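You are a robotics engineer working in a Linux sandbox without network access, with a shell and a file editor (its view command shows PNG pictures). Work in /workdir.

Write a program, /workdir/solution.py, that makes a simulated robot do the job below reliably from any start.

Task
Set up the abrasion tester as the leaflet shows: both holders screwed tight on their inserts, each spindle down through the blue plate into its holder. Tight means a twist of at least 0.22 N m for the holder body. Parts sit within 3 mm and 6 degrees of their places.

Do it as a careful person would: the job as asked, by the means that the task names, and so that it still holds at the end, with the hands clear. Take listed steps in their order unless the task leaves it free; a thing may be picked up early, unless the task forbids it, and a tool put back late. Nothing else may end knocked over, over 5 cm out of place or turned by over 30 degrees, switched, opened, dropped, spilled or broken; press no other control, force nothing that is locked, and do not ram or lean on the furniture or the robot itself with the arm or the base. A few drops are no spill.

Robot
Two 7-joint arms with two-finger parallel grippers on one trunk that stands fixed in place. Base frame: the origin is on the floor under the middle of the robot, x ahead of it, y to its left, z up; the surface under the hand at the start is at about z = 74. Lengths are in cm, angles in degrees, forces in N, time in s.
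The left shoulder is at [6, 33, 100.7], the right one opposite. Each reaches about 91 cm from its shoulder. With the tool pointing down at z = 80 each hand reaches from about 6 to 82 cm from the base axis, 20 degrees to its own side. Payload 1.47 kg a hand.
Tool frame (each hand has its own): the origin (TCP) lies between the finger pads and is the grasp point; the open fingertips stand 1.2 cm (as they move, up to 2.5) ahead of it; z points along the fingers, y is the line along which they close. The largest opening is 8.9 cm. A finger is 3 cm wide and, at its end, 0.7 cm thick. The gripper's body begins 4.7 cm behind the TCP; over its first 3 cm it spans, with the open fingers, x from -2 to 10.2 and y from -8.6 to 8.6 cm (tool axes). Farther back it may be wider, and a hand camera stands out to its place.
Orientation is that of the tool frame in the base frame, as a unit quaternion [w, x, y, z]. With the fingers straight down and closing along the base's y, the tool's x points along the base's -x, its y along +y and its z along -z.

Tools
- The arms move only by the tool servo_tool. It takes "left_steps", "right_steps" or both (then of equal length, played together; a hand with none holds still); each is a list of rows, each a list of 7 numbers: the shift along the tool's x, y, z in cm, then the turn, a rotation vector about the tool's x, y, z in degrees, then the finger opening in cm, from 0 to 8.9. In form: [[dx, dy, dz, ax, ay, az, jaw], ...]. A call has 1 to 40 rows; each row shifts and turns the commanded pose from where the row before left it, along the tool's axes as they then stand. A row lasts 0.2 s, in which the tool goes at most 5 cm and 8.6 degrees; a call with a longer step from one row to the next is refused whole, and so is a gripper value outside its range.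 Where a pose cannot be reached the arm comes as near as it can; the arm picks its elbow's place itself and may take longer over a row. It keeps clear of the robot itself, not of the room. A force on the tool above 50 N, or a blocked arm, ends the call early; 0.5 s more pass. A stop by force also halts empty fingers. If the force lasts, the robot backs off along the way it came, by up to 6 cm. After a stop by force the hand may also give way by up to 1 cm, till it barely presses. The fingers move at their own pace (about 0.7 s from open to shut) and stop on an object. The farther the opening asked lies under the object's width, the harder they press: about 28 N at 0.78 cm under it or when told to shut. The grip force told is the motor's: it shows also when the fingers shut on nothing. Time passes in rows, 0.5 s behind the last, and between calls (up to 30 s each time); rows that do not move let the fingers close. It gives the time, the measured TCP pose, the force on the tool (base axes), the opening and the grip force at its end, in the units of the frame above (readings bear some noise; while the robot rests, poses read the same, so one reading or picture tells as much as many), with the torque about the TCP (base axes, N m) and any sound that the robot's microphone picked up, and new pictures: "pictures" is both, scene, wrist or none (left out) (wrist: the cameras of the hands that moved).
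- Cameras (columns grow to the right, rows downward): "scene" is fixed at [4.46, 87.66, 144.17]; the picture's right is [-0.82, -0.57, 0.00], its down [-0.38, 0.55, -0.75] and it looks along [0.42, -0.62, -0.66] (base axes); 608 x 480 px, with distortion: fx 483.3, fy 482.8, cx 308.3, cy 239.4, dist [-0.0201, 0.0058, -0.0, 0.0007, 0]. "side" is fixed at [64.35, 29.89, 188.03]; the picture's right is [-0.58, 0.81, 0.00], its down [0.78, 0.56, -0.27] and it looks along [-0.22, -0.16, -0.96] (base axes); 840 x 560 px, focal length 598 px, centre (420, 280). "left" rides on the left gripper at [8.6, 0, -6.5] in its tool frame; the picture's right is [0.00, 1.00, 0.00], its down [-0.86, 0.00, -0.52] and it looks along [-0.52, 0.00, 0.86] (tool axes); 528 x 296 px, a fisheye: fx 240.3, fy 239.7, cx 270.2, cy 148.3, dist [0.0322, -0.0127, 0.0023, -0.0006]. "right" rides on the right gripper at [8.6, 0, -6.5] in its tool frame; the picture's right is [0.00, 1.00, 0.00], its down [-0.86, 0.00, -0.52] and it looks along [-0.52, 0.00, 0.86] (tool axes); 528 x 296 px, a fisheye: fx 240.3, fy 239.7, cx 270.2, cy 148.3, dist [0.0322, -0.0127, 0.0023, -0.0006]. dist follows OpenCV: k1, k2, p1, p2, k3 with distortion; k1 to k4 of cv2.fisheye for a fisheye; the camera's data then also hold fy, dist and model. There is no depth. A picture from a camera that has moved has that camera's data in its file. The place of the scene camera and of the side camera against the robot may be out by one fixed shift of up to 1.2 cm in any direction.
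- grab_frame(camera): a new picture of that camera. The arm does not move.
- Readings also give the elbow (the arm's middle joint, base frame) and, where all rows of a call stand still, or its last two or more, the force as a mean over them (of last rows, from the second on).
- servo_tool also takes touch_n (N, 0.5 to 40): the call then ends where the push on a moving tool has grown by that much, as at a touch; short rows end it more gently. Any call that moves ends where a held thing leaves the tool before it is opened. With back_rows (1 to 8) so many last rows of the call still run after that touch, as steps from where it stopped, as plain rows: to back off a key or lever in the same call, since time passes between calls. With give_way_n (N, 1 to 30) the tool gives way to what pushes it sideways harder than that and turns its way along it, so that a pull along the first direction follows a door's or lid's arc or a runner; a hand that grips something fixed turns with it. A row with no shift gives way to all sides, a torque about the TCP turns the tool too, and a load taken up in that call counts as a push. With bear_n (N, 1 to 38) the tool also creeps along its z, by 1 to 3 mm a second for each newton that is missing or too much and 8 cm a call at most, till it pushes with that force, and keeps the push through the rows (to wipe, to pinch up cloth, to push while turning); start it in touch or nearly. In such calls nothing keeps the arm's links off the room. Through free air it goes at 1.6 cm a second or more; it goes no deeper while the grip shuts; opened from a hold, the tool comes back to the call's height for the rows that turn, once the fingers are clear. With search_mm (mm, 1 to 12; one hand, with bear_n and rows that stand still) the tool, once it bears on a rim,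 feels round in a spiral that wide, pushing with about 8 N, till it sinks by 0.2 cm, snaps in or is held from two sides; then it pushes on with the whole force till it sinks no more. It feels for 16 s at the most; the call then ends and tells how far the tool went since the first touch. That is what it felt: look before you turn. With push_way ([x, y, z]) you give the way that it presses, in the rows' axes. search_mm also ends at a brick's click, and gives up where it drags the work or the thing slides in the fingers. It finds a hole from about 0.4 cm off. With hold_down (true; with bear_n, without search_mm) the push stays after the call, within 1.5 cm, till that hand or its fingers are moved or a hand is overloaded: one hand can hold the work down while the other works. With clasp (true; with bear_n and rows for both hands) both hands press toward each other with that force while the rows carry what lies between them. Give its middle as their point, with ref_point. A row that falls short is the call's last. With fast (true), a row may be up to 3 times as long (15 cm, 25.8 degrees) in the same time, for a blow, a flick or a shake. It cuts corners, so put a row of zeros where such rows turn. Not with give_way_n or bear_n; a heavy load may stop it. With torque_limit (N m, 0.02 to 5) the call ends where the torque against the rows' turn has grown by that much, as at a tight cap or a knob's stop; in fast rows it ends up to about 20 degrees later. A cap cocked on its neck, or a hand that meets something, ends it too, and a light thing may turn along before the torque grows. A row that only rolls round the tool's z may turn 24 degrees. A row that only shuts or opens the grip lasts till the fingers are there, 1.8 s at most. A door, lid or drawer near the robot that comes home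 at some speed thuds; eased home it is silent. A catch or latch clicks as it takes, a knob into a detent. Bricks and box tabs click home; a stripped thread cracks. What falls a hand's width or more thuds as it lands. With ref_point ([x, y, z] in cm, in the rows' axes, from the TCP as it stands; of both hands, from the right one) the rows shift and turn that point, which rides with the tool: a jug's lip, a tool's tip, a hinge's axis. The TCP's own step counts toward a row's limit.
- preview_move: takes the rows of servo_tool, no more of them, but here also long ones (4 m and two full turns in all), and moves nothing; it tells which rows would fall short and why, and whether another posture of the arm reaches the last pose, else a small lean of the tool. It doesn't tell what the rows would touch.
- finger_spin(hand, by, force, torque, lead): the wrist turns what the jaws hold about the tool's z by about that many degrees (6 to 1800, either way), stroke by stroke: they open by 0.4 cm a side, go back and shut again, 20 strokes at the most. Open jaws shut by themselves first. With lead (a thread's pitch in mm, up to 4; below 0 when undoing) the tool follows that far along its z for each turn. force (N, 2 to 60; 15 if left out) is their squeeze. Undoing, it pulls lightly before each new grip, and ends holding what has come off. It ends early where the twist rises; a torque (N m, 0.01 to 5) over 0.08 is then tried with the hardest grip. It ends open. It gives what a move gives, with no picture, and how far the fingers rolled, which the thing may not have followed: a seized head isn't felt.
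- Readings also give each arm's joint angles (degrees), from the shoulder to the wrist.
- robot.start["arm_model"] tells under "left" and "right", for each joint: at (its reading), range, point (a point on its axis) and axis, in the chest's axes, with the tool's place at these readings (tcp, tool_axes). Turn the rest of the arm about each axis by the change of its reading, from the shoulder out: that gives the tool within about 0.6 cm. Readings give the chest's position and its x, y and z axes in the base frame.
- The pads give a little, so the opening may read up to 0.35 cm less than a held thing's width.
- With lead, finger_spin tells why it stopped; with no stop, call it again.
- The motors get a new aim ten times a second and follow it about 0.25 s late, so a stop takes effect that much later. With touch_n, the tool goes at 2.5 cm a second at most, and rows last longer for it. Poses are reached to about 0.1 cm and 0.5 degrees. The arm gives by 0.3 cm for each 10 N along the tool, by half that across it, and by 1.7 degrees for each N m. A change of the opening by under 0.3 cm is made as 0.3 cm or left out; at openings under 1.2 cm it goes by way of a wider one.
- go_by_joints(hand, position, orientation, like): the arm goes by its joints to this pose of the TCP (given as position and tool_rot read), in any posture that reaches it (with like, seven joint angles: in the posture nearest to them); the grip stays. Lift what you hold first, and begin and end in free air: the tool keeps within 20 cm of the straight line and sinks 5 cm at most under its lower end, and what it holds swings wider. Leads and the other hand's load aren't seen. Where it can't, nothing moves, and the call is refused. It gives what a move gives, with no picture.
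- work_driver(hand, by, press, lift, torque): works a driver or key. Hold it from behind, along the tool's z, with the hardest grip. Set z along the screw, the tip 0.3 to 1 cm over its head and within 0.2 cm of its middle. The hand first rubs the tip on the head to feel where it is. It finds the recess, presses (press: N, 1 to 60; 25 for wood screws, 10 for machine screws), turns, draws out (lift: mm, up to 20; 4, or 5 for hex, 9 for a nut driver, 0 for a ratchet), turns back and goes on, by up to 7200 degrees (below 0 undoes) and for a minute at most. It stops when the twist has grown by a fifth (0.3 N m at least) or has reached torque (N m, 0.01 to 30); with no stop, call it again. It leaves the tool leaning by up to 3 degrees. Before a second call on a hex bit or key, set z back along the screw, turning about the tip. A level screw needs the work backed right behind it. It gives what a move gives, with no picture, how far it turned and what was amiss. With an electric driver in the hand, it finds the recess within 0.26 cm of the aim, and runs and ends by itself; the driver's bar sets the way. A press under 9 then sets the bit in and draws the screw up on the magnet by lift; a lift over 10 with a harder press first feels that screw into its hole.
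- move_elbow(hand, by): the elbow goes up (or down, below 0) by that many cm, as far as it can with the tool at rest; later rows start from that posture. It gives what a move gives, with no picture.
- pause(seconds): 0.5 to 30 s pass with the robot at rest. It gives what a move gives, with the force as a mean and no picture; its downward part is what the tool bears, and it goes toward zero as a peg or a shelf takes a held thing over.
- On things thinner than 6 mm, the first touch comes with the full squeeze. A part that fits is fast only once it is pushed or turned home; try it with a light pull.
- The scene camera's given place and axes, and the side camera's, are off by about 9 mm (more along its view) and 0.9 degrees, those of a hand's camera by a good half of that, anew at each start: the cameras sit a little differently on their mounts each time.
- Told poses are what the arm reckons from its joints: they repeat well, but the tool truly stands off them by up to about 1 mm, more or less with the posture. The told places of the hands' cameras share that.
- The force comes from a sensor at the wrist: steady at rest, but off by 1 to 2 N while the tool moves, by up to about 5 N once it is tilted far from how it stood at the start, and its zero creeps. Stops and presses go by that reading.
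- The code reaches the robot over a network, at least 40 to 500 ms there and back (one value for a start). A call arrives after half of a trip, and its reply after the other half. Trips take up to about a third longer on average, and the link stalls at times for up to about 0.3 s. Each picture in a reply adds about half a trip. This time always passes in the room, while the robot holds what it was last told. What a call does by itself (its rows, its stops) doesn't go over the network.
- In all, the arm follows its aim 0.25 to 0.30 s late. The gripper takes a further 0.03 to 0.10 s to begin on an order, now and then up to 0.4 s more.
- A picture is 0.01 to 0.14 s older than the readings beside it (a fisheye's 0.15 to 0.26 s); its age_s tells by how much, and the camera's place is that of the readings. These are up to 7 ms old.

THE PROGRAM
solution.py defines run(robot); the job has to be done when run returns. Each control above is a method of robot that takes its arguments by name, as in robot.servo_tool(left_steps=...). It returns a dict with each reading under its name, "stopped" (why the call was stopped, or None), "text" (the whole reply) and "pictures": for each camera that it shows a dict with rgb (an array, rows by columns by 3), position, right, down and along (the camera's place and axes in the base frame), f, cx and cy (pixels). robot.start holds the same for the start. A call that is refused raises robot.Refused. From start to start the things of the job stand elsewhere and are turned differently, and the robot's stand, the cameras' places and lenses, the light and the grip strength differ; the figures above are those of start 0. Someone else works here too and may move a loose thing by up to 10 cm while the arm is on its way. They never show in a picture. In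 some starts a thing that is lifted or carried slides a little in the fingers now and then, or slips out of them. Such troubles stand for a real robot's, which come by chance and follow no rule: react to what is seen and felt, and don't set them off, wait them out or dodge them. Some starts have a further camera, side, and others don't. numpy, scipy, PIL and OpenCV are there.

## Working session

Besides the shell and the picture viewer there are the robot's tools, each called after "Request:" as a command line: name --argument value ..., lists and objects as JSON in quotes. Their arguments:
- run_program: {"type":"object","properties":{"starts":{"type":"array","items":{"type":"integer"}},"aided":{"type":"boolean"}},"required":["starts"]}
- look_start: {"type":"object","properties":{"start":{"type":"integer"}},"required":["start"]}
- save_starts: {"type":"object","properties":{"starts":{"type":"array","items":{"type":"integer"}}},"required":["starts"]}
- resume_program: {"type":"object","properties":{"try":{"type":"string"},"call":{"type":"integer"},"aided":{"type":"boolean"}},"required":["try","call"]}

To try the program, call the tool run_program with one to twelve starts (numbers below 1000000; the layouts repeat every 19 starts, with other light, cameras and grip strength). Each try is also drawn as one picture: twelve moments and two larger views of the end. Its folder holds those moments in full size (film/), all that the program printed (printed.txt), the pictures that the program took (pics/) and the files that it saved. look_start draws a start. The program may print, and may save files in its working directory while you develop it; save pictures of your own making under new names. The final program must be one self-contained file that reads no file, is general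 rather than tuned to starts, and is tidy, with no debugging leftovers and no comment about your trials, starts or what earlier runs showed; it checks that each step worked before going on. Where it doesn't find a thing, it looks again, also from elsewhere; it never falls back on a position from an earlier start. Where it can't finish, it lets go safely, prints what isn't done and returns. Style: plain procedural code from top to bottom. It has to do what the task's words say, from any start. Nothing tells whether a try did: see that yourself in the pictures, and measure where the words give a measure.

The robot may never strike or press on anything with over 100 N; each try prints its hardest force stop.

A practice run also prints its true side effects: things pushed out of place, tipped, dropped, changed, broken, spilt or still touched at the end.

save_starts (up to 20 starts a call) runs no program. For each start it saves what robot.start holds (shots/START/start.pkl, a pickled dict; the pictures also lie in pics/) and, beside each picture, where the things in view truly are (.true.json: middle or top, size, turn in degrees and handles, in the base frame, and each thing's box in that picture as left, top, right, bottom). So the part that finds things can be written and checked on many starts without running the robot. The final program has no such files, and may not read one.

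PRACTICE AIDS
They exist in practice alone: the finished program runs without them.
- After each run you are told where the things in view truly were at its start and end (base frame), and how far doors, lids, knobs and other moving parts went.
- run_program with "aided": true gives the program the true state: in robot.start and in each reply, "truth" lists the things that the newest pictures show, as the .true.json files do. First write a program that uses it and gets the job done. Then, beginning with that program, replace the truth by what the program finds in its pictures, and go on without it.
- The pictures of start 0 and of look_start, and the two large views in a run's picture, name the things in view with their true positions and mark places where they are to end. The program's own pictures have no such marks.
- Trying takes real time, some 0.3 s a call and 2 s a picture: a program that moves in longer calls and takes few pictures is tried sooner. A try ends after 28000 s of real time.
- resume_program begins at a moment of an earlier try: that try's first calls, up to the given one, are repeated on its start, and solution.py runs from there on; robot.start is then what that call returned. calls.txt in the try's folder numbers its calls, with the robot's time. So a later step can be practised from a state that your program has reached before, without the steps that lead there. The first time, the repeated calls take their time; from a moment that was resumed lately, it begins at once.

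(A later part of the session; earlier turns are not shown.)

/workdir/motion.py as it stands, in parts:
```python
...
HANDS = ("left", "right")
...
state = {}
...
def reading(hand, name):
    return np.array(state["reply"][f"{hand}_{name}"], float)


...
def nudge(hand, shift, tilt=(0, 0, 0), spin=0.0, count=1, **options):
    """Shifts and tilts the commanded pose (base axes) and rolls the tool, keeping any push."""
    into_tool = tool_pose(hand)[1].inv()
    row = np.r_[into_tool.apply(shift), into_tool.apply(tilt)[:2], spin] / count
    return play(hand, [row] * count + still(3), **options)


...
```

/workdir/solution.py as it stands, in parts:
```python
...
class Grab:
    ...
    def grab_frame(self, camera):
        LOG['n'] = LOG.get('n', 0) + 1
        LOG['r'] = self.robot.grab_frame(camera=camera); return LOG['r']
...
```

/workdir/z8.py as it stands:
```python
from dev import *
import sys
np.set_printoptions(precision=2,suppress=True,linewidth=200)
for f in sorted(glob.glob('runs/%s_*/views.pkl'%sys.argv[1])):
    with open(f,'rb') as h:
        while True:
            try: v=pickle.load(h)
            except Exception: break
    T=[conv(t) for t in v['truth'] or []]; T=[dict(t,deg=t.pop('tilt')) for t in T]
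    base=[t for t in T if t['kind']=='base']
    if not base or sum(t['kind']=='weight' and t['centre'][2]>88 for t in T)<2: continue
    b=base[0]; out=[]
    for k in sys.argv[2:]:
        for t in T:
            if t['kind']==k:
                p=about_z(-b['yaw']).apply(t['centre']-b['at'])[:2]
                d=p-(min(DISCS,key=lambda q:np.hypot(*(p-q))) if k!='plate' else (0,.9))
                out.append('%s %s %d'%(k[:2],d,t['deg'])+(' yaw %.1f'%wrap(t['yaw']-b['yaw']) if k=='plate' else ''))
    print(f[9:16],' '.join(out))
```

```bash
cd /workdir; head -c 1500 runs/043_start115/log.txt; echo; grep -n "" runs/043_start115/log.txt | sed -n 126,163p | cut -c1-330
```

```text
1 8 l travel<park<take_turn 35 [ -19.19   -2.37    2.77   -0.23   -0.01 -231.34] jaw 8.9 -> [ 29.98  63.07 102.78] [51.2 -0. ] F [-0.2 -0.2 -0.1] T [ 0.03 -0.03  0.  ] gap 8.89 [  3 -27 -45 124 -19  76  17] 
2 9 l travel<park<take_turn<sweep<survey 1 [0 0 0 0 0 0] jaw 0.0 -> [ 30.01  63.02 102.73] [51.2 -0.1] F [-0.1  0.  -0.4] T [ 0.   -0.02  0.  ] gap 8.89 [-29 -19 -20 125  -7  73   6] 
3 16 r travel<view_of<sweep 29 [-10.61  -1.84   0.69 -47.52  30.96 171.35] jaw 8.9 -> [ 35.87 -27.94 104.03] [-0.  30.9] F [ 0.2 -0.7  0.7] T [0.08 0.07 0.07] gap 8.89 [ -5 -65  15 161  14  53  -1] 
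5 20 r travel<view_of<sweep 13 [27.51  0.02 16.47  0.11  0.15  0.03] jaw 8.9 -> [ 67.92 -27.99 104.1 ] [ 0.  31.1] F [ 0.4 -0.6  0.8] T [0.08 0.09 0.05] gap 8.89 [-18   8  24 109 -10  34  12] 
7 23 r travel<view_of<sweep 12 [ -1.73 -30.02  -0.96  -0.11  -0.1   -0.03] jaw 8.9 -> [ 66.     2.06 104.12] [ 0.  31.1] F [ 0.3 -0.6  0.8] T [0.08 0.09 0.06] gap 8.89 [ 13  27  28  81 -38  54  54] 
8 25 r travel<view_of<sweep<survey<run 1 [0 0 0 0 0 0] jaw 0.0 -> [ 65.99   2.02 104.12] [ 0. 31.] F [ 0.  -0.4  0.9] T [0.07 0.06 0.04] gap 8.89 [ 32  24   3  82 -24  49  47] 
10 28 r travel<view_of<sweep 12 [-25.81  -0.02 -15.4   -0.11   0.04  -0.03] jaw 8.9 -> [ 36.     2.05 103.88] [-0.1 31.1] F [ 0.5 -0.6  0.7] T [0.08 0.11 0.07] gap 8.89 [ 44 -16  15 129 -28  53  73] 
12 34 r travel<park<take_turn 21 [ 19.54  59.75   4.44 -13.7  -31.09  48.71] jaw 8.9 -> [ 30.   -63.01 102.95] [-51.4   0.1] F [-0.1  0.   0
126:171 426 r nudge<travel<pick<serve 8 [2.08 9.78 0.27 0.   0.   0.  ] jaw 8.0 -> [ 65.97 -23.49  90.96] [-81.2   6.7] F [-0.1  0.3  0.7] T [-0.02 -0.02  0.  ] gap 8.02 [ 23  30 -14  86   1  64  91] 
127:172 428 r move<rise<back_off 4 [ 0.59  0.   -4.97  0.11 -0.    0.01] jaw 8.0 -> [ 65.95 -23.49  96.04] [-81.2   6.7] F [-0.3  0.3  0.1] T [-0.03 -0.05  0.01] gap 8.02 [ 22  28 -15  81   0  72  91] 
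128:173 435 r travel<view_of<search_near 30 [   2.43   -5.31    4.4    11.47   -6.72 -192.9 ] jaw 8.9 -> [ 69.02 -13.67  91.55] [112.4  -0.3] F [-0.4  0.7  0.3] T [-0.1  -0.1   0.01] gap 8.89 [  4  43  21  66 -15  73 -88] 
129:175 440 r travel<view_of<search_near 18 [ -0.4    7.88  -0.64 -12.43  15.28  99.2 ] jaw 8.9 -> [ 76.96 -17.72  92.49] [11.8 14.8] F [-0.3  0.4  0.4] T [-0.05 -0.05  0.  ] gap 8.89 [11 44  2 65 -2 56  1] 
130:177 444 r travel<view_of<search_near 15 [ -2.15   8.02   0.37 -10.44 -14.78  78.79] jaw 8.9 -> [ 71.5  -24.81  91.52] [-67.6   0.1] F [-0.4  0.7  0.1] T [-0.1  -0.09  0.02] gap 8.89 [ 15  42 -12  66   8  73  71] 
131:179 448 r travel<view_of<search_near 14 [-2.46  1.06 -0.06  0.06 -0.07 70.31] jaw 8.9 -> [ 70.76 -22.06  91.57] [-138.1   -0. ] F [-0.2  0.6 -0.2] T [-0.09 -0.06 -0.02] gap 8.89 [ 24  43 -24  67  17  74 139] 
132:181 462 r travel<pick<serve 22 [  -2.22   -9.23    0.81   17.83   16.03 -126.4 ] jaw 8.0 -> [ 75.6  -19.63  90.95] [-77.8   7.5] F [-0.3  0.5  0.5] T [-0.05 -0.06  0.01] gap 8.02 [ 16  68 -15  21   6  91  88] 
133:182 467 r nudge<travel<pick<serve 8 [1.54 9.88 0.17 0.   0.   0.  ] jaw 8.0 -> [ 66.23 -23.28  90.93] [-77.8   7.6] F [0.1 0.4 0.8] T [-0.03  0.    0.01] gap 8.02 [ 23  31 -15  86   0  64  88] 
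134:183 469 r move<rise<back_off 4 [ 0.66 -0.   -4.96 -0.08 -0.   -0.01] jaw 8.0 -> [ 66.24 -23.31  95.97] [-77.8   7.6] F [-0.2  0.4  0.4] T [-0.04 -0.06  0.02] gap 8.02 [ 23  29 -15  81   0  71  88] 
135:184 476 r travel<view_of<search_near 30 [   2.41   -5.26    4.32   12.47   -7.58 -189.38] jaw 8.9 -> [ 68.92 -13.62  91.52] [112.4  -0. ] F [-0.4  0.5  0.2] T [-0.06 -0.09  0.  ] gap 8.89 [  5  43  20  66 -14  73 -88] 
136:186 481 r travel<view_of<search_near 18 [ -0.39   7.97  -0.67 -12.87  15.    99.17] jaw 8.9 -> [ 77.01 -17.74  92.53] [11.8 14.9] F [-0.6  0.   0.6] T [ 0.   -0.09  0.01] gap 8.89 [11 44  2 65 -2 56  1] 
137:188 485 r travel<view_of<search_near 15 [ -2.21   8.02   0.39 -10.39 -14.89  78.78] jaw 8.9 -> [ 71.41 -24.84  91.58] [-67.6   0. ] F [-0.6  0.5  0.3] T [-0.07 -0.12  0.01] gap 8.89 [ 15  42 -13  66   9  73  70] 
138:190 489 r travel<view_of<search_near 14 [-2.51  0.98  0.01 -0.   -0.   70.3 ] jaw 8.9 -> [ 70.76 -21.97  91.53] [-138.     0.3] F [-0.5  0.3  0.4] T [-0.04 -0.1   0.02] gap 8.89 [ 24  44 -24  66  17  74 139] 
139:192 506 r travel<pick<serve 22 [  -2.15   -9.23    0.76   18.29   15.71 -126.26] jaw 8.0 -> [ 75.97 -19.51  90.92] [-73.9   8.5] F [ 0.  -0.2  0.6] T [ 0.04 -0.02  0.  ] gap 8.02 [ 17  68 -15  21   6  90  85] 
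140:193 512 r nudge<travel<pick<serve 8 [0.87 9.96 0.04 0.   0.   0.  ] jaw 8.0 -> [ 66.61 -23.08  90.94] [-74.    8.5] F [-0.1  0.   0.6] T [ 0.03 -0.02  0.  ] gap 8.02 [ 21  30 -12  86  -3  63  86] 
141:194 513 r move<rise<back_off 4 [ 0.74 -0.02 -4.94 -0.52  0.   -0.08] jaw 8.0 -> [ 66.65 -23.1   95.97] [-74.    8.5] F [-0.2  0.2  0.6] T [ 0.   -0.05  0.  ] gap 8.02 [ 21  29 -12  80  -3  71  86] 
142:195 520 r travel<view_of<search_near 29 [   2.32   -5.23    4.32   13.84   -8.49 -185.4 ] jaw 8.9 -> [ 68.94 -13.58  91.58] [112.3   0.2] F [-0.7  0.5  0.4] T [-0.07 -0.13  0.  ] gap 8.89 [  3  43  23  66 -16  74 -88] 
143:197 525 r travel<view_of<search_near 18 [ -0.4    7.97  -0.62 -13.33  14.8   98.98] jaw 8.9 -> [ 77.09 -17.77  92.47] [11.8 15.3] F [-0.5  0.3  0.5] T [-0.05 -0.08 -0.01] gap 8.89 [10 44  4 66 -3 55  2] 
144:199 529 r travel<view_of<search_near 15 [ -2.27   8.01   0.31 -10.7  -15.24  78.72] jaw 8.9 -> [ 71.43 -24.76  91.6 ] [-67.8   0.2] F [-0.5  0.7  0.4] T [-0.11 -0.09 -0.01] gap 8.89 [ 14  42 -11  66   8  73  71] 
145:201 533 r travel<view_of<search_near 14 [-2.45  0.99  0.02 -0.01 -0.23 70.04] jaw 8.9 -> [ 70.79 -21.98  91.59] [-137.9   -0. ] F [-0.5  0.4  0.3] T [-0.06 -0.09  0.  ] gap 8.89 [ 23  43 -23  66  16  74 140] 
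146:203 550 r travel<pick<serve 22 [  -2.17   -9.19    0.83   17.81   16.03 -126.26] jaw 8.0 -> [ 75.86 -19.47  90.91] [-73.6   8.1] F [-0.3  0.4  0.6] T [-0.04 -0.06  0.01] gap 8.02 [ 17  68 -17  21   8  91  84] 
147:204 555 r nudge<travel<pick<serve 8 [0.84 9.96 0.08 0.   0.   0.  ] jaw 8.0 -> [ 66.51 -23.08  90.95] [-73.6   8.1] F [0.  0.3 0.7] T [-0.04 -0.02  0.01] gap 8.02 [ 29  32 -22  86   3  63  82] 
148:205 557 r move<rise<back_off 4 [ 0.71 -0.01 -4.95 -0.22 -0.   -0.03] jaw 8.0 -> [ 66.59 -23.15  95.91] [-73.7   8.1] F [-0.1  0.3  0.6] T [-0.03 -0.04  0.01] gap 8.02 [ 28  30 -22  81   3  70  82] 
149:206 564 r travel<view_of<search_near 29 [   2.4    -5.26    4.27   12.96   -8.15 -185.23] jaw 8.9 -> [ 68.91 -13.64  91.53] [112.2   0.1] F [-0.7  0.2  0.2] T [-0.03 -0.11  0.02] gap 8.89 [  8  42  15  66 -10  73 -90] 
150:208 569 r travel<view_of<search_near 18 [ -0.34   7.95  -0.66 -13.35  14.87  98.88] jaw 8.9 -> [ 77.06 -17.63  92.51] [11.9 15.2] F [-0.6  0.4  0.4] T [-0.07 -0.09  0.01] gap 8.89 [14 44 -3 66  2 56 -1] 
151:210 573 r travel<view_of<search_near 15 [ -2.23   8.11   0.36 -10.63 -15.12  78.84] jaw 8.9 -> [ 71.42 -24.78  91.6 ] [-67.6   0. ] F [-0.5  0.6  0.5] T [-0.1  -0.11  0.02] gap 8.89 [ 19  43 -20  65  14  74  68] 
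152:212 577 r travel<view_of<search_near 14 [-2.47  1.    0.03  0.41 -0.03 70.28] jaw 8.9 -> [ 70.77 -21.98  91.63] [-138.1   -0.2] F [-0.6  0.4  0.3] T [-0.06 -0.12  0.01] gap 8.89 [ 29  44 -31  67  22  74 137] 
153:213 578 r travel<view_of<search_near<find_again 1 [0 0 0 0 0 0] jaw 0.0 -> [ 70.78 -22.05  91.59] [-138.1   -0.2] F [-0.3  0.5  0.6] T [-0.08 -0.08  0.  ] gap 8.89 [ 23  42 -21  68  15  72 140] 
154:215 594 r travel<pick<serve 22 [  -2.21   -9.21    0.84   17.1    16.15 -126.42] jaw 8.0 -> [ 75.34 -19.77  90.93] [-81.1   7. ] F [-0.5  0.4  0.5] T [-0.06 -0.09  0.02] gap 8.02 [ 16  66 -11  25   3  90  92] 
155:216 600 r nudge<travel<pick<serve 8 [2.1  9.77 0.27 0.   0.   0.  ] jaw 8.0 -> [ 66.02 -23.38  90.95] [-81.2   7.1] F [-0.2  0.4  0.8] T [-0.05 -0.04  0.01] gap 8.02 [ 19  30 -10  86  -2  64  93] 
156:217 601 r move<rise<back_off 4 [ 0.61  0.   -4.96  0.13  0.    0.02] jaw 8.0 -> [ 66.01 -23.38  95.94] [-81.2   7. ] F [-0.3  0.3  0.5] T [-0.04 -0.06  0.02] gap 8.02 [ 19  28 -10  81  -2  72  92] 
157:218 609 r travel<view_of<search_near 30 [   2.37   -5.26    4.29   11.82   -6.97 -192.87] jaw 8.9 -> [ 68.95 -13.64  91.64] [112.3   0.1] F [-0.7  0.6  0.3] T [-0.09 -0.12  0.01] gap 8.89 [  2  43  24  66 -17  74 -87] 
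158:220 614 r travel<view_of<search_near 18 [ -0.38   7.94  -0.56 -13.    14.91  99.06] jaw 8.9 -> [ 76.99 -17.71  92.46] [12.2 15.2] F [-0.8  0.5  0.6] T [-0.08 -0.11  0.  ] gap 8.89 [ 9 44  6 66 -4 55  2] 
159:222 618 r travel<view_of<search_near 15 [ -2.19   8.02   0.31 -10.75 -15.13  79.08] jaw 8.9 -> [ 71.4  -24.72  91.62] [-67.8   0. ] F [-0.7  0.6  0.5] T [-0.1  -0.12  0.01] gap 8.89 [ 13  42 -10  66   7  73  72] 
160:224 622 r travel<view_of<search_near 14 [-2.4   0.96  0.05 -0.   -0.   70.05] jaw 8.9 -> [ 70.82 -22.06  91.56] [-137.9    0.3] F [-0.4  0.6  0.3] T [-0.08 -0.1   0.02] gap 8.89 [ 23  43 -22  66  15  73 140] 
161:226 641 r travel<pick<serve 22 [  -2.22   -9.19    0.77   17.88   15.63 -126.22] jaw 8.0 -> [ 75.89 -19.55  90.96] [-73.9   7.9] F [0.  0.4 0.8] T [-0.05 -0.01  0.02] gap 8.02 [ 16  67 -13  23   4  90  85] 
162:227 646 r nudge<travel<pick<serve 8 [0.87 9.96 0.06 0.   0.   0.  ] jaw 8.0 -> [ 66.6  -23.12  90.95] [-73.9   7.9] F [-0.2  0.2  0.9] T [-0.01 -0.06  0.02] gap 8.02 [ 21  30 -12  86  -2  63  86] 
163:228 648 r move<rise<back_off 4 [ 0.69 -0.01 -4.95 -0.35  0.   -0.05] jaw 8.0 -> [ 66.55 -23.14  95.93] [-73.9   8. ] F [-0.2  0.6  0.8] T [-0.06 -0.06  0.01] gap 8.02 [ 21  29 -12  81  -2  70  85] 
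```

```bash
cd /workdir; grep -E "^(12[89]|13[0-4]|14[5-9]|150) " runs/043_start115/log.txt | cut -c1-330; python - <<'E'
import cv2
a=cv2.imread('runs/043_start115/pics/131_right.png'); b=cv2.imread('runs/043_start115/pics/147_right.png')
import numpy as np
cv2.imwrite('v/a.png', cv2.resize(np.vstack([a,b]),None,fx=1.6,fy=1.6))
E
```

```text
128 288 l travel<park<take_turn 27 [ -35.91  -24.17  -17.16   -0.23    0.26 -111.24] jaw 8.0 -> [ 30.07  63.19 102.78] [51.1  0.2] F [-0.5  0.1 -0.2] T [-0.02 -0.07 -0.01] gap 8.06 [-35 -19 -14 125  -5  73   4] 
129 294 r travel<pick<serve 22 [ 31.53 -55.97  17.37   9.49  16.13 -70.38] jaw 8.0 -> [ 81.16 -16.54  90.97] [19.8 15.8] F [-0.4  0.4  0.4] T [-0.05 -0.07 -0.01] gap 8.02 [ 8 60 11 41 -8 64 -5] 
130 296 r move<travel<pick 7 [-3.    0.06 10.54 -0.1   0.22 -0.25] jaw 8.0 -> [ 81.19 -16.72  80.01] [20.2 16.2] F [-0.2  0.2  0.6] T [-0.03 -0.03 -0.01] gap 8.02 [ 7 64 10 52 -9 49 -5] 
132 298 r move<pick<serve 4 [-0.18  0.05  0.98  0.36 -0.15  0.29] jaw 6.4 -> [ 81.35 -16.62  79.02] [20.3 16.3] F [-0.2  0.3  0.7] T [-0.06 -0.03 -0.01] gap 6.38 [ 7 65 10 51 -8 49 -6] 
133 300 r move<<genexpr><pick 6 [-0.7   0.09  2.11 -0.2  -0.25  0.21] jaw 6.4 -> [ 81.37 -16.77  77.87] [19.7 15.9] F [-0.5  0.3  1.1] T [-0.05 -0.04 -0.01] gap 6.38 [ 7 67 10 50 -8 48 -5] stopped in row 6 (right hand): the force on the tool changed by as muc
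134 302 r move<rise<back_off 4 [ 1.37 -0.   -4.81 -0.16  0.   -0.04] jaw 6.4 -> [ 81.35 -16.83  82.9 ] [19.7 16.2] F [-0.4  0.1  0.3] T [-0.02 -0.06  0.  ] gap 6.38 [ 7 62 10 50 -8 52 -5] 
145 340 r travel<pick<serve 26 [   0.06   -8.43    1.2    21.7    16.08 -155.77] jaw 8.0 -> [ 81.39 -16.78  91.01] [19.8 15.8] F [-0.1  0.4  0.8] T [-0.06  0.   -0.01] gap 8.02 [10 61  4 38 -2 65 -8] 
146 342 r move<travel<pick 7 [-3.03 -0.09 10.57  0.24  0.17 -0.09] jaw 8.0 -> [ 81.33 -16.66  79.96] [19.8 15.8] F [-0.4  0.1  0.3] T [-0.01 -0.08  0.  ] gap 8.02 [10 64  5 50 -2 50 -8] 
148 344 r move<pick<serve 4 [-0.33  0.08  0.89 -0.21  0.2  -0.27] jaw 6.4 -> [ 81.3  -16.76  79.06] [20.3 16.3] F [-0.3  0.2  0.7] T [-0.05 -0.04  0.  ] gap 6.38 [ 9 64  4 52 -2 48 -8] 
149 346 r move<<genexpr><pick 6 [-0.64 -0.01  2.17  0.14 -0.32  0.39] jaw 6.4 -> [ 81.31 -16.77  77.87] [20.1 16.1] F [-0.6  0.1  0.6] T [-0.02 -0.08 -0.01] gap 6.38 [ 9 66  5 51 -2 48 -8] stopped in row 5 (right hand): the force on the tool changed by as muc
150 347 r move<rise<back_off 4 [ 1.38 -0.01 -4.8  -0.41  0.   -0.12] jaw 6.4 -> [ 81.27 -16.65  82.87] [20.1 16.1] F [-0.5  0.2  0.3] T [-0.03 -0.08 -0.01] gap 6.38 [10 62  4 50 -2 52 -8] [ WARN:0@0.013] global loadsave.cpp:275 findDecoder imread_('runs/043_start115/pics/131_right.png'): can't open/read file: check file path/integrity
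[ WARN:0@0.013] global loadsave.cpp:275 findDecoder imread_('runs/043_start115/pics/147_right.png'): can't open/read file: check file path/integrity
Traceback (most recent call last):
  File "<stdin>", line 4, in <module>
cv2.error: OpenCV(4.12.0) :-1: error: (-5:Bad argument) in function 'resize'
> Overload resolution failed:
>  - src data type = object is not supported
>  - Expected Ptr<cv::UMat> for argument 'src'
```

```bash
cd /workdir; grep -h "down on" runs/043_*/out.txt | cut -c1-150 | head -150 | awk '{print}' | sed 's/  */ /g' | cut -d' ' -f5- | head -130; python z8.py 043 cup plate spindle weight
```

```text
body right disc [-0.11 0.03] off [-0.02 -0.01] sh 0.60 true [0.02 0.05] tilt 0
body left disc [0.04 0.15] off [ 0.14 -0.06] sh 0.76 true [ 0.16 -0.06] tilt 0
body right disc [0.18 0.04] off [-0.36 -0.17] sh 0.55 true [-0.18 -0.05] tilt 0
body right disc [0.18 0.04] off [-0.17 -0.06] sh 0.48 true [0.02 0.15] tilt 0
body right disc [0.18 0.04] off [-0.18 0.03] sh 0.54 true [0.02 0.15] tilt 0
body left disc [ 0.01 -0.02] off [0.05 0.15] sh 0.76 true [0.06 0.14] tilt 0
body left disc [ 0.02 -0.02] off [0.03 0.04] sh 0.68 true [0.06 0.14] tilt 0
body right disc [0.18 0.04] off [-0.17 -0.02] sh 0.54 true [0.02 0.15] tilt 0
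body right disc [0.18 0.04] off [-0.1 0.09] sh 0.52 true [0.12 0.15] tilt 0
body left disc [ 0.02 -0. ] off [0.03 0.1 ] sh 0.73 true [0.06 0.14] tilt 0
body right disc [0.18 0.04] off [-0.1 -0.12] sh 0.50 true [0.12 0.15] tilt 0
body right disc [0.18 0.04] off [-0.13 0.02] sh 0.49 true [0.12 0.15] tilt 0
body right disc [0.18 0.04] off [-0.16 -0.14] sh 0.51 true [0.12 0.15] tilt 0
body right disc [0.18 0.04] off [-0.09 -0.05] sh 0.56 true [0.12 0.05] tilt 0
body left disc [ 0.01 -0. ] off [0.03 0.12] sh 0.68 true [0.06 0.14] tilt 0
weight right disc [-0.11 -0.21] off [-0.03 0.28] sh 0.43 true [0.12 0.15] tilt 0
weight right disc [-0.15 -0.18] off [ 0.1 -0.03] sh 0.44 true [0.02 0.05] tilt 0
weight right disc [-0.16 -0.2 ] off [0. 0.29] sh 0.46 true [0.12 0.15] tilt 1
weight right disc [-0.11 -0.2 ] off [-0.04 0.24] sh 0.45 true [0.02 0.05] tilt 0
weight right disc [-0.14 -0.18] off [-0.04 0.11] sh 0.42 true [ 0.02 -0.05] tilt 0
weight left disc [ 0.09 -0.02] off [-0.04 -0.07] sh 0.91 true [ 0.02 -0.05] tilt 0
weight left disc [-0.11 0.02] off [0.12 0. ] sh 0.89 true [0.16 0.04] tilt 0
body left disc [-0.07 0.07] off [ 0.12 -0.03] sh 0.75 true [ 0.13 -0.07] tilt 0
body right disc [ 0.16 -0.2 ] off [-0.2 0.24] sh 0.85 true [-0.17 0.27] tilt 0
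body right disc [-0.01 0.01] off [-0.04 -0.07] sh 0.77 true [-0.07 -0.03] tilt 0
body left disc [-0.01 0. ] off [0.09 0.06] sh 0.63 true [ 0.03 -0.07] tilt 0
weight left disc [-0.12 0.04] off [0.16 0.03] sh 0.87 true [ 0.13 -0.07] tilt 0
weight left disc [-0.13 0.05] off [ 0.05 -0.07] sh 0.74 true [ 0.03 -0.07] tilt 0
weight right disc [-0.33 0.03] off [0.18 0.02] sh 0.86 true [ 0.13 -0.03] tilt 1
weight right disc [-0.32 0.04] off [-0.02 -0.02] sh 0.91 true [-0.07 -0.03] tilt 0
weight left disc [-0.13 0.03] off [-0.02 -0.03] sh 0.90 true [-0.07 -0.07] tilt 0
weight right disc [-0.3 0.06] off [-0.03 -0.01] sh 0.85 true [-0.07 -0.03] tilt 0
body left disc [-0.09 -0.1 ] off [0.02 0.1 ] sh 0.82 true [-0. 0.] tilt 0
body left disc [ 0. -0.07] off [-0.06 0.06] sh 0.80 true [-0.1 -0. ] tilt 0
body left disc [ 0.01 -0. ] off [0.25 0.02] sh 0.70 true [ 0.2 -0.1] tilt 0
body left disc [ 0.02 -0. ] off [0.07 0.09] sh 0.72 true [ 0. -0.] tilt 0
body left disc [-0.01 -0.03] off [-0.08 0.09] sh 0.71 true [-0.1 0. ] tilt 0
body left disc [ 0.01 -0.01] off [0.08 0.07] sh 0.73 true [ 0. -0.] tilt 0
body left disc [ 0.01 -0.01] off [-0.08 0.11] sh 0.67 true [-0.1 0. ] tilt 0
weight left disc [-0.09 -0.06] off [0.09 0.06] sh 0.87 true [0. 0.1] tilt 0
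weight left disc [-0.1 -0.23] off [0.04 0.19] sh 0.81 true [-0. 0.1] tilt 0
weight left disc [-0.09 -0.24] off [0.06 0.1 ] sh 0.84 true [0.1 0. ] tilt 0
weight left disc [-0.09 -0.06] off [0.08 0.05] sh 0.88 true [ 0. -0.] tilt 0
weight left disc [-0.08 -0.24] off [0.04 0.08] sh 0.81 true [0.1 0. ] tilt 0
body left disc [-0.12 0.26] off [ 0.11 -0.14] sh 0.82 true [ 0.05 -0.18] tilt 0
body left disc [-0.3 0.42] off [ 0.21 -0.27] sh 0.79 true [ 0.24 -0.24] tilt 0
body left disc [-0.01 -0.02] off [-0.07 0.02] sh 0.67 true [-0.15 -0.08] tilt 0
body left disc [ 0.01 -0. ] off [ 0.25 -0.07] sh 0.67 true [ 0.24 -0.14] tilt 0
body left disc [ 0.01 -0. ] off [-0.01 0.09] sh 0.64 true [0.04 0.06] tilt 0
body left disc [-0. -0.] off [-0.05 0.01] sh 0.61 true [-0.15 -0.08] tilt 0
body left disc [0.02 0. ] off [0.02 0.08] sh 0.67 true [0.04 0.06] tilt 0
weight left disc [-0.26 0.32] off [ 0.19 -0.21] sh 0.87 true [ 0.15 -0.18] tilt 1
weight left disc [-0.26 0.29] off [ 0.07 -0.05] sh 0.88 true [-0.05 -0.08] tilt 0
weight left disc [-0.1 0.18] off [ 0.09 -0.16] sh 0.88 true [ 0.04 -0.14] tilt 0
weight left disc [-0.09 0.18] off [ 0.03 -0.14] sh 0.88 true [ 0.04 -0.04] tilt 0
weight left disc [-0.26 0.29] off [ 0.07 -0.08] sh 0.87 true [-0.05 -0.08] tilt 0
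weight left disc [-0.09 0.2 ] off [ 0.02 -0.16] sh 0.87 true [ 0.04 -0.04] tilt 0
weight left disc [-0.07 0.18] off [0.02 0.05] sh 0.81 true [0.04 0.16] tilt 1
weight left disc [-0.26 0.3 ] off [ 0.08 -0.07] sh 0.87 true [-0.05 -0.08] tilt 0
weight left disc [-0.08 0.18] off [0.02 0.05] sh 0.84 true [0.04 0.16] tilt 1
body left disc [-0.04 0. ] off [ 0.07 -0.01] sh 0.81 true [ 0.09 -0.08] tilt 0
body left disc [-0.17 0.33] off [ 0.11 -0.26] sh 0.83 true [ 0.11 -0.31] tilt 0
body left disc [ 0.02 -0.02] off [0.27 0.08] sh 0.75 true [0.29 0.02] tilt 0
body left disc [ 0.02 -0. ] off [-0.01 0.02] sh 0.73 true [-0.01 -0.08] tilt 0
body left disc [ 0.02 -0. ] off [-0.08 0.01] sh 0.68 true [-0.09 -0.11] tilt 0
body left disc [ 0.02 -0.01] off [-0. 0.] sh 0.73 true [-0.01 -0.08] tilt 0
body left disc [ 0.02 -0.02] off [-0.05 -0.02] sh 0.71 true [-0.09 -0.11] tilt 0
weight left disc [ 0.01 -0.09] off [0.02 0.07] sh 0.89 true [ 0.01 -0.01] tilt 0
weight left disc [0.04 0.09] off [-0.03 -0.11] sh 0.86 true [-0.01 -0.08] tilt 0
body left disc [-0.03 0. ] off [0.07 0.01] sh 0.79 true [0.06 0.06] tilt 0
body left disc [ 0.02 -0.06] off [0.15 0.09] sh 0.89 true [0.12 0.05] tilt 0
body left disc [-0. 0.] off [0.29 0.06] sh 0.79 true [0.32 0.05] tilt 0
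body left disc [-0. 0.] off [0.18 0.06] sh 0.76 true [0.12 0.05] tilt 0
body left disc [-0.02 0. ] off [0.03 0.06] sh 0.80 true [0.02 0.05] tilt 0
body left disc [-0.02 0.03] off [0.21 0.11] sh 0.73 true [0.26 0.16] tilt 0
body left disc [-0.01 0. ] off [0.01 0.04] sh 0.75 true [0.06 0.06] tilt 0
body left disc [0.01 0.01] off [0.03 0.06] sh 0.77 true [0.02 0.05] tilt 0
body left disc [-0.02 0.02] off [0.02 0.07] sh 0.73 true [0.06 0.06] tilt 0
weight left disc [0.04 0.02] off [0.01 0.03] sh 0.88 true [0.02 0.05] tilt 0
weight left disc [-0.07 -0.06] off [0.08 0.1 ] sh 0.86 true [0.06 0.16] tilt 1
body left disc [0.12 0.06] off [-0.03 -0.08] sh 0.79 true [ 0.04 -0.06] tilt 0
body left disc [-0.03 -0.14] off [0.11 0.09] sh 0.77 true [0.06 0.03] tilt 0
body left disc [0. 0.03] off [ 0.17 -0.11] sh 0.71 true [ 0.16 -0.17] tilt 0
body left disc [-0. 0.02] off [ 0.1 -0.02] sh 0.63 true [ 0.06 -0.07] tilt 0
body left disc [-0.03 0.01] off [0.09 0.08] sh 0.75 true [0.24 0.04] tilt 0
body left disc [0.01 0.03] off [ 0.09 -0.05] sh 0.66 true [ 0.06 -0.07] tilt 0
body left disc [-0.02 -0.01] off [0.08 0.12] sh 0.74 true [0.24 0.04] tilt 0
body left disc [-0.02 0. ] off [-0.01 -0.01] sh 0.75 true [ 0.04 -0.06] tilt 0
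body left disc [0. 0.04] off [ 0.07 -0.05] sh 0.65 true [ 0.06 -0.07] tilt 0
body left disc [-0.03 0.01] off [-0.03 0.03] sh 0.67 true [ 0.04 -0.06] tilt 0
weight left disc [-0.03 -0.13] off [0.06 0.15] sh 0.91 true [0.06 0.13] tilt 0
weight left disc [-0.04 -0.15] off [0.01 0.07] sh 0.89 true [-0.04 0.03] tilt 0
weight left disc [-0.05 -0.02] off [-0.18 -0.22] sh 0.77 true [-0.06 -0.16] tilt 3
weight left disc [-0.05 -0.07] off [0.04 0.08] sh 0.92 true [0.14 0.04] tilt 1
weight left disc [-0.02 -0.12] off [-0. 0.05] sh 0.90 true [-0.04 0.03] tilt 0
weight left disc [-0.04 -0.02] off [0.04 0.06] sh 0.88 true [0.14 0.04] tilt 1
body left disc [-0.14 0.04] off [0.17 0.05] sh 0.60 true [ 0.13 -0.03] tilt 0
body left disc [-0.18 -0.1 ] off [0.34 0.19] sh 0.66 true [0.27 0.07] tilt 0
body left disc [ 0.01 -0.02] off [ 0.1 -0.12] sh 0.64 true [ 0.23 -0.03] tilt 0
body left disc [ 0.01 -0.02] off [-0.06 -0.1 ] sh 0.67 true [ 0.03 -0.03] tilt 0
body left disc [0.02 0.02] off [-0.03 -0.08] sh 0.57 true [ 0.07 -0.03] tilt 0
body left disc [ 0.01 -0.02] off [-0.05 -0.11] sh 0.65 true [ 0.03 -0.03] tilt 0
body left disc [0.02 0.01] off [-0.03 -0.04] sh 0.51 true [ 0.07 -0.03] tilt 0
weight left disc [-0.11 0. ] off [0.08 0.11] sh 0.72 true [0.03 0.07] tilt 1
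weight left disc [-0.08 0.11] off [ 0.08 -0. ] sh 0.75 true [0.07 0.07] tilt 0
body left disc [-0.01 0.11] off [ 0.01 -0.07] sh 0.79 true [-0. -0.1] tilt 0
body left disc [-0.09 0.12] off [ 0.15 -0.07] sh 0.83 true [ 0.1 -0.1] tilt 0
body left disc [-0.01 0. ] off [0.14 0.09] sh 0.78 true [0.1 0. ] tilt 0
body left disc [-0.01 0. ] off [0.11 0.08] sh 0.71 true [0.1 0. ] tilt 0
body left disc [-0. -0.] off [-0.25 0.22] sh 0.64 true [-0.3 0.1] tilt 0
body left disc [0.01 0.01] off [-0.03 0.03] sh 0.68 true [-0. 0.] tilt 0
body left disc [-0.02 -0.03] off [0.1 0.08] sh 0.70 true [0.1 0. ] tilt 0
body left disc [-0.01 -0.02] off [-0.02 0.01] sh 0.69 true [-0. 0.] tilt 0
weight left disc [-0.18 0.09] off [ 0.16 -0.08] sh 0.93 true [ 0.2 -0.1] tilt 0
weight left disc [-0.19 0.1 ] off [ 0.12 -0.04] sh 0.92 true [ 0.1 -0.1] tilt 0
weight left disc [-0.1 0.17] off [ 0.12 -0.15] sh 0.88 true [ 0.1 -0.1] tilt 0
weight left disc [-0.09 0.18] off [ 0.02 -0.01] sh 0.88 true [0. 0.] tilt 0
weight left disc [-0.18 0.09] off [ 0.11 -0.05] sh 0.91 true [ 0.1 -0.1] tilt 0
weight left disc [-0.09 0.22] off [ 0.02 -0.03] sh 0.88 true [0. 0.] tilt 0
body left disc [ 0.05 -0.11] off [0.04 0.09] sh 0.82 true [ 0.09 -0.01] tilt 0
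body left disc [ 0.08 -0.03] off [-0.01 0.05] sh 0.82 true [0.01 0.02] tilt 0
body left disc [-0.01 -0. ] off [-0.11 -0.03] sh 0.77 true [-0.01 -0.11] tilt 0
body left disc [-0.01 0.01] off [ 0.11 -0.07] sh 0.69 true [ 0.11 -0.18] tilt 0
weight left disc [ 0.03 -0.03] off [0.02 0.06] sh 0.79 true [ 0.09 -0.01] tilt 0
weight left disc [-0.07 0.14] off [ 0.16 -0.1 ] sh 0.86 true [ 0.11 -0.18] tilt 0
weight left disc [-0.07 0.11] off [ 0.11 -0.12] sh 0.83 true [ 0.11 -0.18] tilt 1
weight left disc [ 0.05 -0.06] off [0.02 0.06] sh 0.80 true [ 0.09 -0.01] tilt 0
weight left disc [-0.06 0.14] off [ 0.11 -0.13] sh 0.88 true [ 0.11 -0.18] tilt 1
weight left disc [-0.08 0.15] off [ 0.08 -0.02] sh 0.87 true [ 0.01 -0.08] tilt 0
weight left disc [ 0.05 -0.06] off [0.01 0.08] sh 0.86 true [ 0.09 -0.01] tilt 0
start10 cu [0.12 0.06] 0 cu [0.06 0.04] 0 pl [0.04 0.  ] 0 yaw 0.0 sp [0.02 0.05] 0 sp [0.06 0.04] 0 we [0.16 0.05] 0 we [ 0.02 -0.05] 0
start11 cu [-0.08 -0.03] 0 cu [ 0.03 -0.07] 0 pl [ 0.03 -0.  ] 0 yaw 0.0 sp [ 0.03 -0.07] 0 sp [ 0.02 -0.03] 0 we [-0.07 -0.07] 0 we [-0.08 -0.03] 0
start11 cu [0. 0.] 0 cu [ 0.  -0.1] 0 pl [ 0. -0.] 0 yaw 0.0 sp [ 0. -0.] 0 sp [0. 0.] 0 we [0.  0.1] 0 we [0. 0.] 0
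start11 cu [ 0.08 -0.05] 0 cu [0.04 0.04] 0 pl [ 0.06 -0.  ] 0 yaw 0.0 sp [0.18 0.04] 0 sp [0.04 0.04] 1 we [ 0.08 -0.05] 0 we [-0.16  0.05] 1
start11 cu [-0.11  0.08] 0 cu [-0.08  0.  ] 0 pl [-0.05 -0.  ] 0 yaw 0.0 sp [0.02 0.01] 0 sp [-0.01  0.09] 0 we [-0.01 -0.01] 0 we [-0.08  0.  ] 0
start11 cu [-0.02 -0.05] 0 cu [-0.06 -0.06] 0 pl [-0.14 -0.09] 0 yaw 0.0 sp [-0.07 -0.16] 1 sp [-0.02 -0.05] 0 we [-0.07 -0.16] 1 we [-0.02 -0.05] 0
start11 cu [-0.03  0.24] 0 cu [-0.03 -0.04] 0 pl [-0.08  0.  ] 0 yaw -1.0 sp [-0.13  0.14] 1 sp [-0.03 -0.04] 0 we [-0.03 -0.04] 0 we [-0.03  0.14] 1
start11 cu [0.03 0.07] 0 cu [0.04 0.03] 0 pl [ 0.03 -0.  ] 0 yaw 0.0 sp [-0.08 -0.03] 0 sp [-0.06  0.13] 1 we [-0.07  0.07] 0 we [-0.06  0.03] 1
start11 cu [-0.   0.1] 0 cu [ 0.1 -0. ] 0 pl [0.  0.1] 0 yaw 0.0 sp [-0.  0.] 0 sp [0.1 0.1] 0 we [0.1 0.1] 0 we [-0.  0.] 0
start11 cu [ 0.11 -0.02] 0 cu [-0.02  0.01] 0 pl [ 0.05 -0.  ] 0 yaw 0.0 sp [0.08 0.  ] 0 sp [ 0.01 -0.01] 0 we [0.01 0.09] 0 we [0.08 0.  ] 0
start12 cu [0.06 0.01] 0 cu [0.   0.07] 0 pl [ 0.08 -0.  ] 0 yaw 0.0 sp [0.   0.07] 0 sp [0.06 0.01] 0 we [0.06 0.01] 0 we [0.01 0.17] 0
```

```bash
cd /workdir; cat > exp3.py <<'E'

def run(robot):
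    state.update(robot=robot, reply=robot.start, things=[], misses=[], held=dict.fromkeys(HANDS), jaw=dict.fromkeys(HANDS, 6.4))
    h = "right"
    np.set_printoptions(precision=2, suppress=True)
    f0, t0 = reading(h, "wrist_force"), reading(h, "torque")
    for k in range(12):
        nudge(h, [0, 0, -0.18])
        f, t = reading(h, "wrist_force") - f0, reading(h, "torque") - t0
        print(reading(h, "position"), f, t)
        if np.linalg.norm(f) > 8: break
    for c in ("scene", "side", "right"):
        try: robot.grab_frame(camera=c)
        except Exception as e: print(e)
E
cp solution.py old/sol043.py; cat motion.py exp3.py > solution.py
```

```text
(no output)
```

Request:
resume_program --try "043_start115" --call 132 --aided true

```text
start 115: the program ran to its end; ended at 317 s after 14 calls; force stops 0; side effects: abr spindle1 is still touched; picture: runs/044_start115/film.png
truly, at the start (base frame, cm): abrasion tester base middle [60.0, 26.9, 79.4], turned -179.0 degrees; guide plate middle [73.5, 58.9, 75.6], turned -21.0 degrees; steel ball middle [70.6, 7.0, 74.9], turned -56.0 degrees; steel ball middle [78.2, 10.3, 74.9], turned 122.0 degrees; steel ball middle [66.1, 3.4, 74.9], turned -36.0 degrees; clamp ring middle [49.7, 45.3, 74.7], turned -82.0 degrees; specimen cup middle [81.0, -16.9, 74.7], turned -177.0 degrees; pressing insert middle [55.3, 12.1, 74.9], turned -176.0 degrees; spindle middle [73.5, -13.2, 79.4], turned -90.0 degrees; loading weight middle [47.8, 10.7, 75.3], turned -120.0 degrees; clamp ring middle [45.9, 68.8, 74.7], turned -44.0 degrees; specimen cup middle [51.8, -17.5, 74.7], turned 154.0 degrees; pressing insert middle [71.4, -24.7, 74.9], turned -46.0 degrees; spindle middle [73.5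, -17.8, 79.4], turned -90.0 degrees; loading weight middle [65.0, -14.0, 75.3], turned 173.0 degrees; holder body middle [45.7, -6.3, 75.6], turned 3.0 degrees
truly, at the end (base frame, cm): abrasion tester base middle [60.0, 26.9, 79.4], turned -179.0 degrees; guide plate middle [73.5, 58.9, 75.6], turned -21.0 degrees; steel ball middle [70.6, 7.0, 74.9], turned -56.0 degrees; steel ball middle [78.2, 10.3, 74.9], turned 122.0 degrees; steel ball middle [66.1, 3.4, 74.9], turned -36.0 degrees; clamp ring middle [67.8, 29.1, 78.1], turned -101.0 degrees; specimen cup middle [81.0, -16.9, 74.7], turned -177.0 degrees; pressing insert middle [55.3, 12.1, 74.9], turned -176.0 degrees; spindle middle [73.5, -13.2, 79.4], turned -90.0 degrees; loading weight middle [47.8, 10.7, 75.3], turned -120.0 degrees; clamp ring middle [52.2, 28.8, 78.1], turned -94.0 degrees; specimen cup middle [67.8, 29.0, 79.5], turned 144.0 degrees; pressing insert middle [71.4, -24.7, 74.9], turned -46.0 degrees; spindle middle [73.5, -17.8, 79.4], turned -90.0 degrees; loading weight middle [65.0, -14.0, 75.3], turned 173.0 degrees; holder body middle [45.7, -6.3, 75.6], turned 3.0 degrees
[ 81.33 -16.63  78.82] [-0.1  0.  -0.1] [ 0.02 -0.02  0.01]
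[ 81.34 -16.62  78.64] [-0.2  0.   0.2] [ 0.01 -0.02  0.  ]
[ 81.34 -16.64  78.45] [-0.1  0.2 -0.2] [-0.01 -0.02  0.  ]
[ 81.33 -16.71  78.28] [ 0.1 -0.2  0. ] [0.05 0.03 0.01]
[ 81.33 -16.71  78.11] [ 0.   0.  -0.2] [ 0.02  0.   -0.01]
[ 81.31 -16.69  77.88] [ 0.  -0.1 -0.2] [0.03 0.   0.02]
[ 81.28 -16.7   77.86] [0.  0.  1.6] [0.   0.12 0.01]
[ 81.26 -16.72  77.84] [ 0.2 -0.3  3.9] [0.   0.31 0.03]
[ 81.3  -16.72  77.83] [-0.3 -0.4  5.1] [-0.01  0.35  0.02]
[ 81.28 -16.72  77.81] [-0.2 -0.1  6.9] [-0.07  0.51  0.  ]
[ 81.27 -16.72  77.8 ] [-0.1  0.   8. ] [-0.09  0.58  0.01]
```

```bash
cd /workdir; grep -n "down on" runs/043_start109/out.txt | cut -c1-120 | sed -n '15,22p'; ls runs/043_start109/pics | grep png | tail -16; cat vw.py | head -40
```

```text
141:625 1388   down on body left disc [ 0.01 -0.  ] off [0.03 0.12] sh 0.68 true [0.06 0.14] tilt 0
210:797 1753   down on weight right disc [-0.11 -0.21] off [-0.03  0.28] sh 0.43 true [0.12 0.15] tilt 0
213:819 1799   down on weight right disc [-0.15 -0.18] off [ 0.1  -0.03] sh 0.44 true [0.02 0.05] tilt 0
216:837 1836   down on weight right disc [-0.16 -0.2 ] off [0.   0.29] sh 0.46 true [0.12 0.15] tilt 1
219:855 1876   down on weight right disc [-0.11 -0.2 ] off [-0.04  0.24] sh 0.45 true [0.02 0.05] tilt 0
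222:871 1915   down on weight right disc [-0.14 -0.18] off [-0.04  0.11] sh 0.42 true [ 0.02 -0.05] tilt 0
227:896 1974   down on weight left disc [ 0.09 -0.02] off [-0.04 -0.07] sh 0.91 true [ 0.02 -0.05] tilt 0
228:900 1988   down on weight left disc [-0.11  0.02] off [0.12 0.  ] sh 0.89 true [0.16 0.04] tilt 0
842_left.png
851_left.png
856_right.png
859_right.png
878_right.png
881_right.png
896_right.png
900_right.png
915_right.png
918_right.png
931_right.png
934_right.png
957_left.png
960_left.png
962_left.png
964_left.png
import pickle, cv2, numpy as np, glob
def views(run):
    path = glob.glob('/workdir/runs/%03d_*/views.pkl' % run)[0] if isinstance(run, int) else run
    out = []
    with open(path, 'rb') as f:
        while True:
            try: v = pickle.load(f)
            except Exception: break
            v['pic']['rgb'] = cv2.imdecode(v['pic'].pop('png'), 1)
            out.append(v)
    return out
def sheet(ims, name, cols=3, scale=1):
    ims = [cv2.resize(i, None, fx=scale, fy=scale, interpolation=cv2.INTER_CUBIC) if scale != 1 else i for i in ims]
    h = max(i.shape[0] for i in ims); w = max(i.shape[1] for i in ims)
    rows = -(-len(ims) // cols)
    S = np.zeros((rows * (h + 2), cols * (w + 2), 3), np.uint8)
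    for k, i in enumerate(ims):
        if i.ndim == 2: i = np.dstack([i] * 3)
        r, c = divmod(k, cols); S[r * (h + 2):r * (h + 2) + i.shape[0], c * (w + 2):c * (w + 2) + i.shape[1]] = i
    cv2.imwrite('/workdir/v/' + name + '.png', S[..., ::-1])
```

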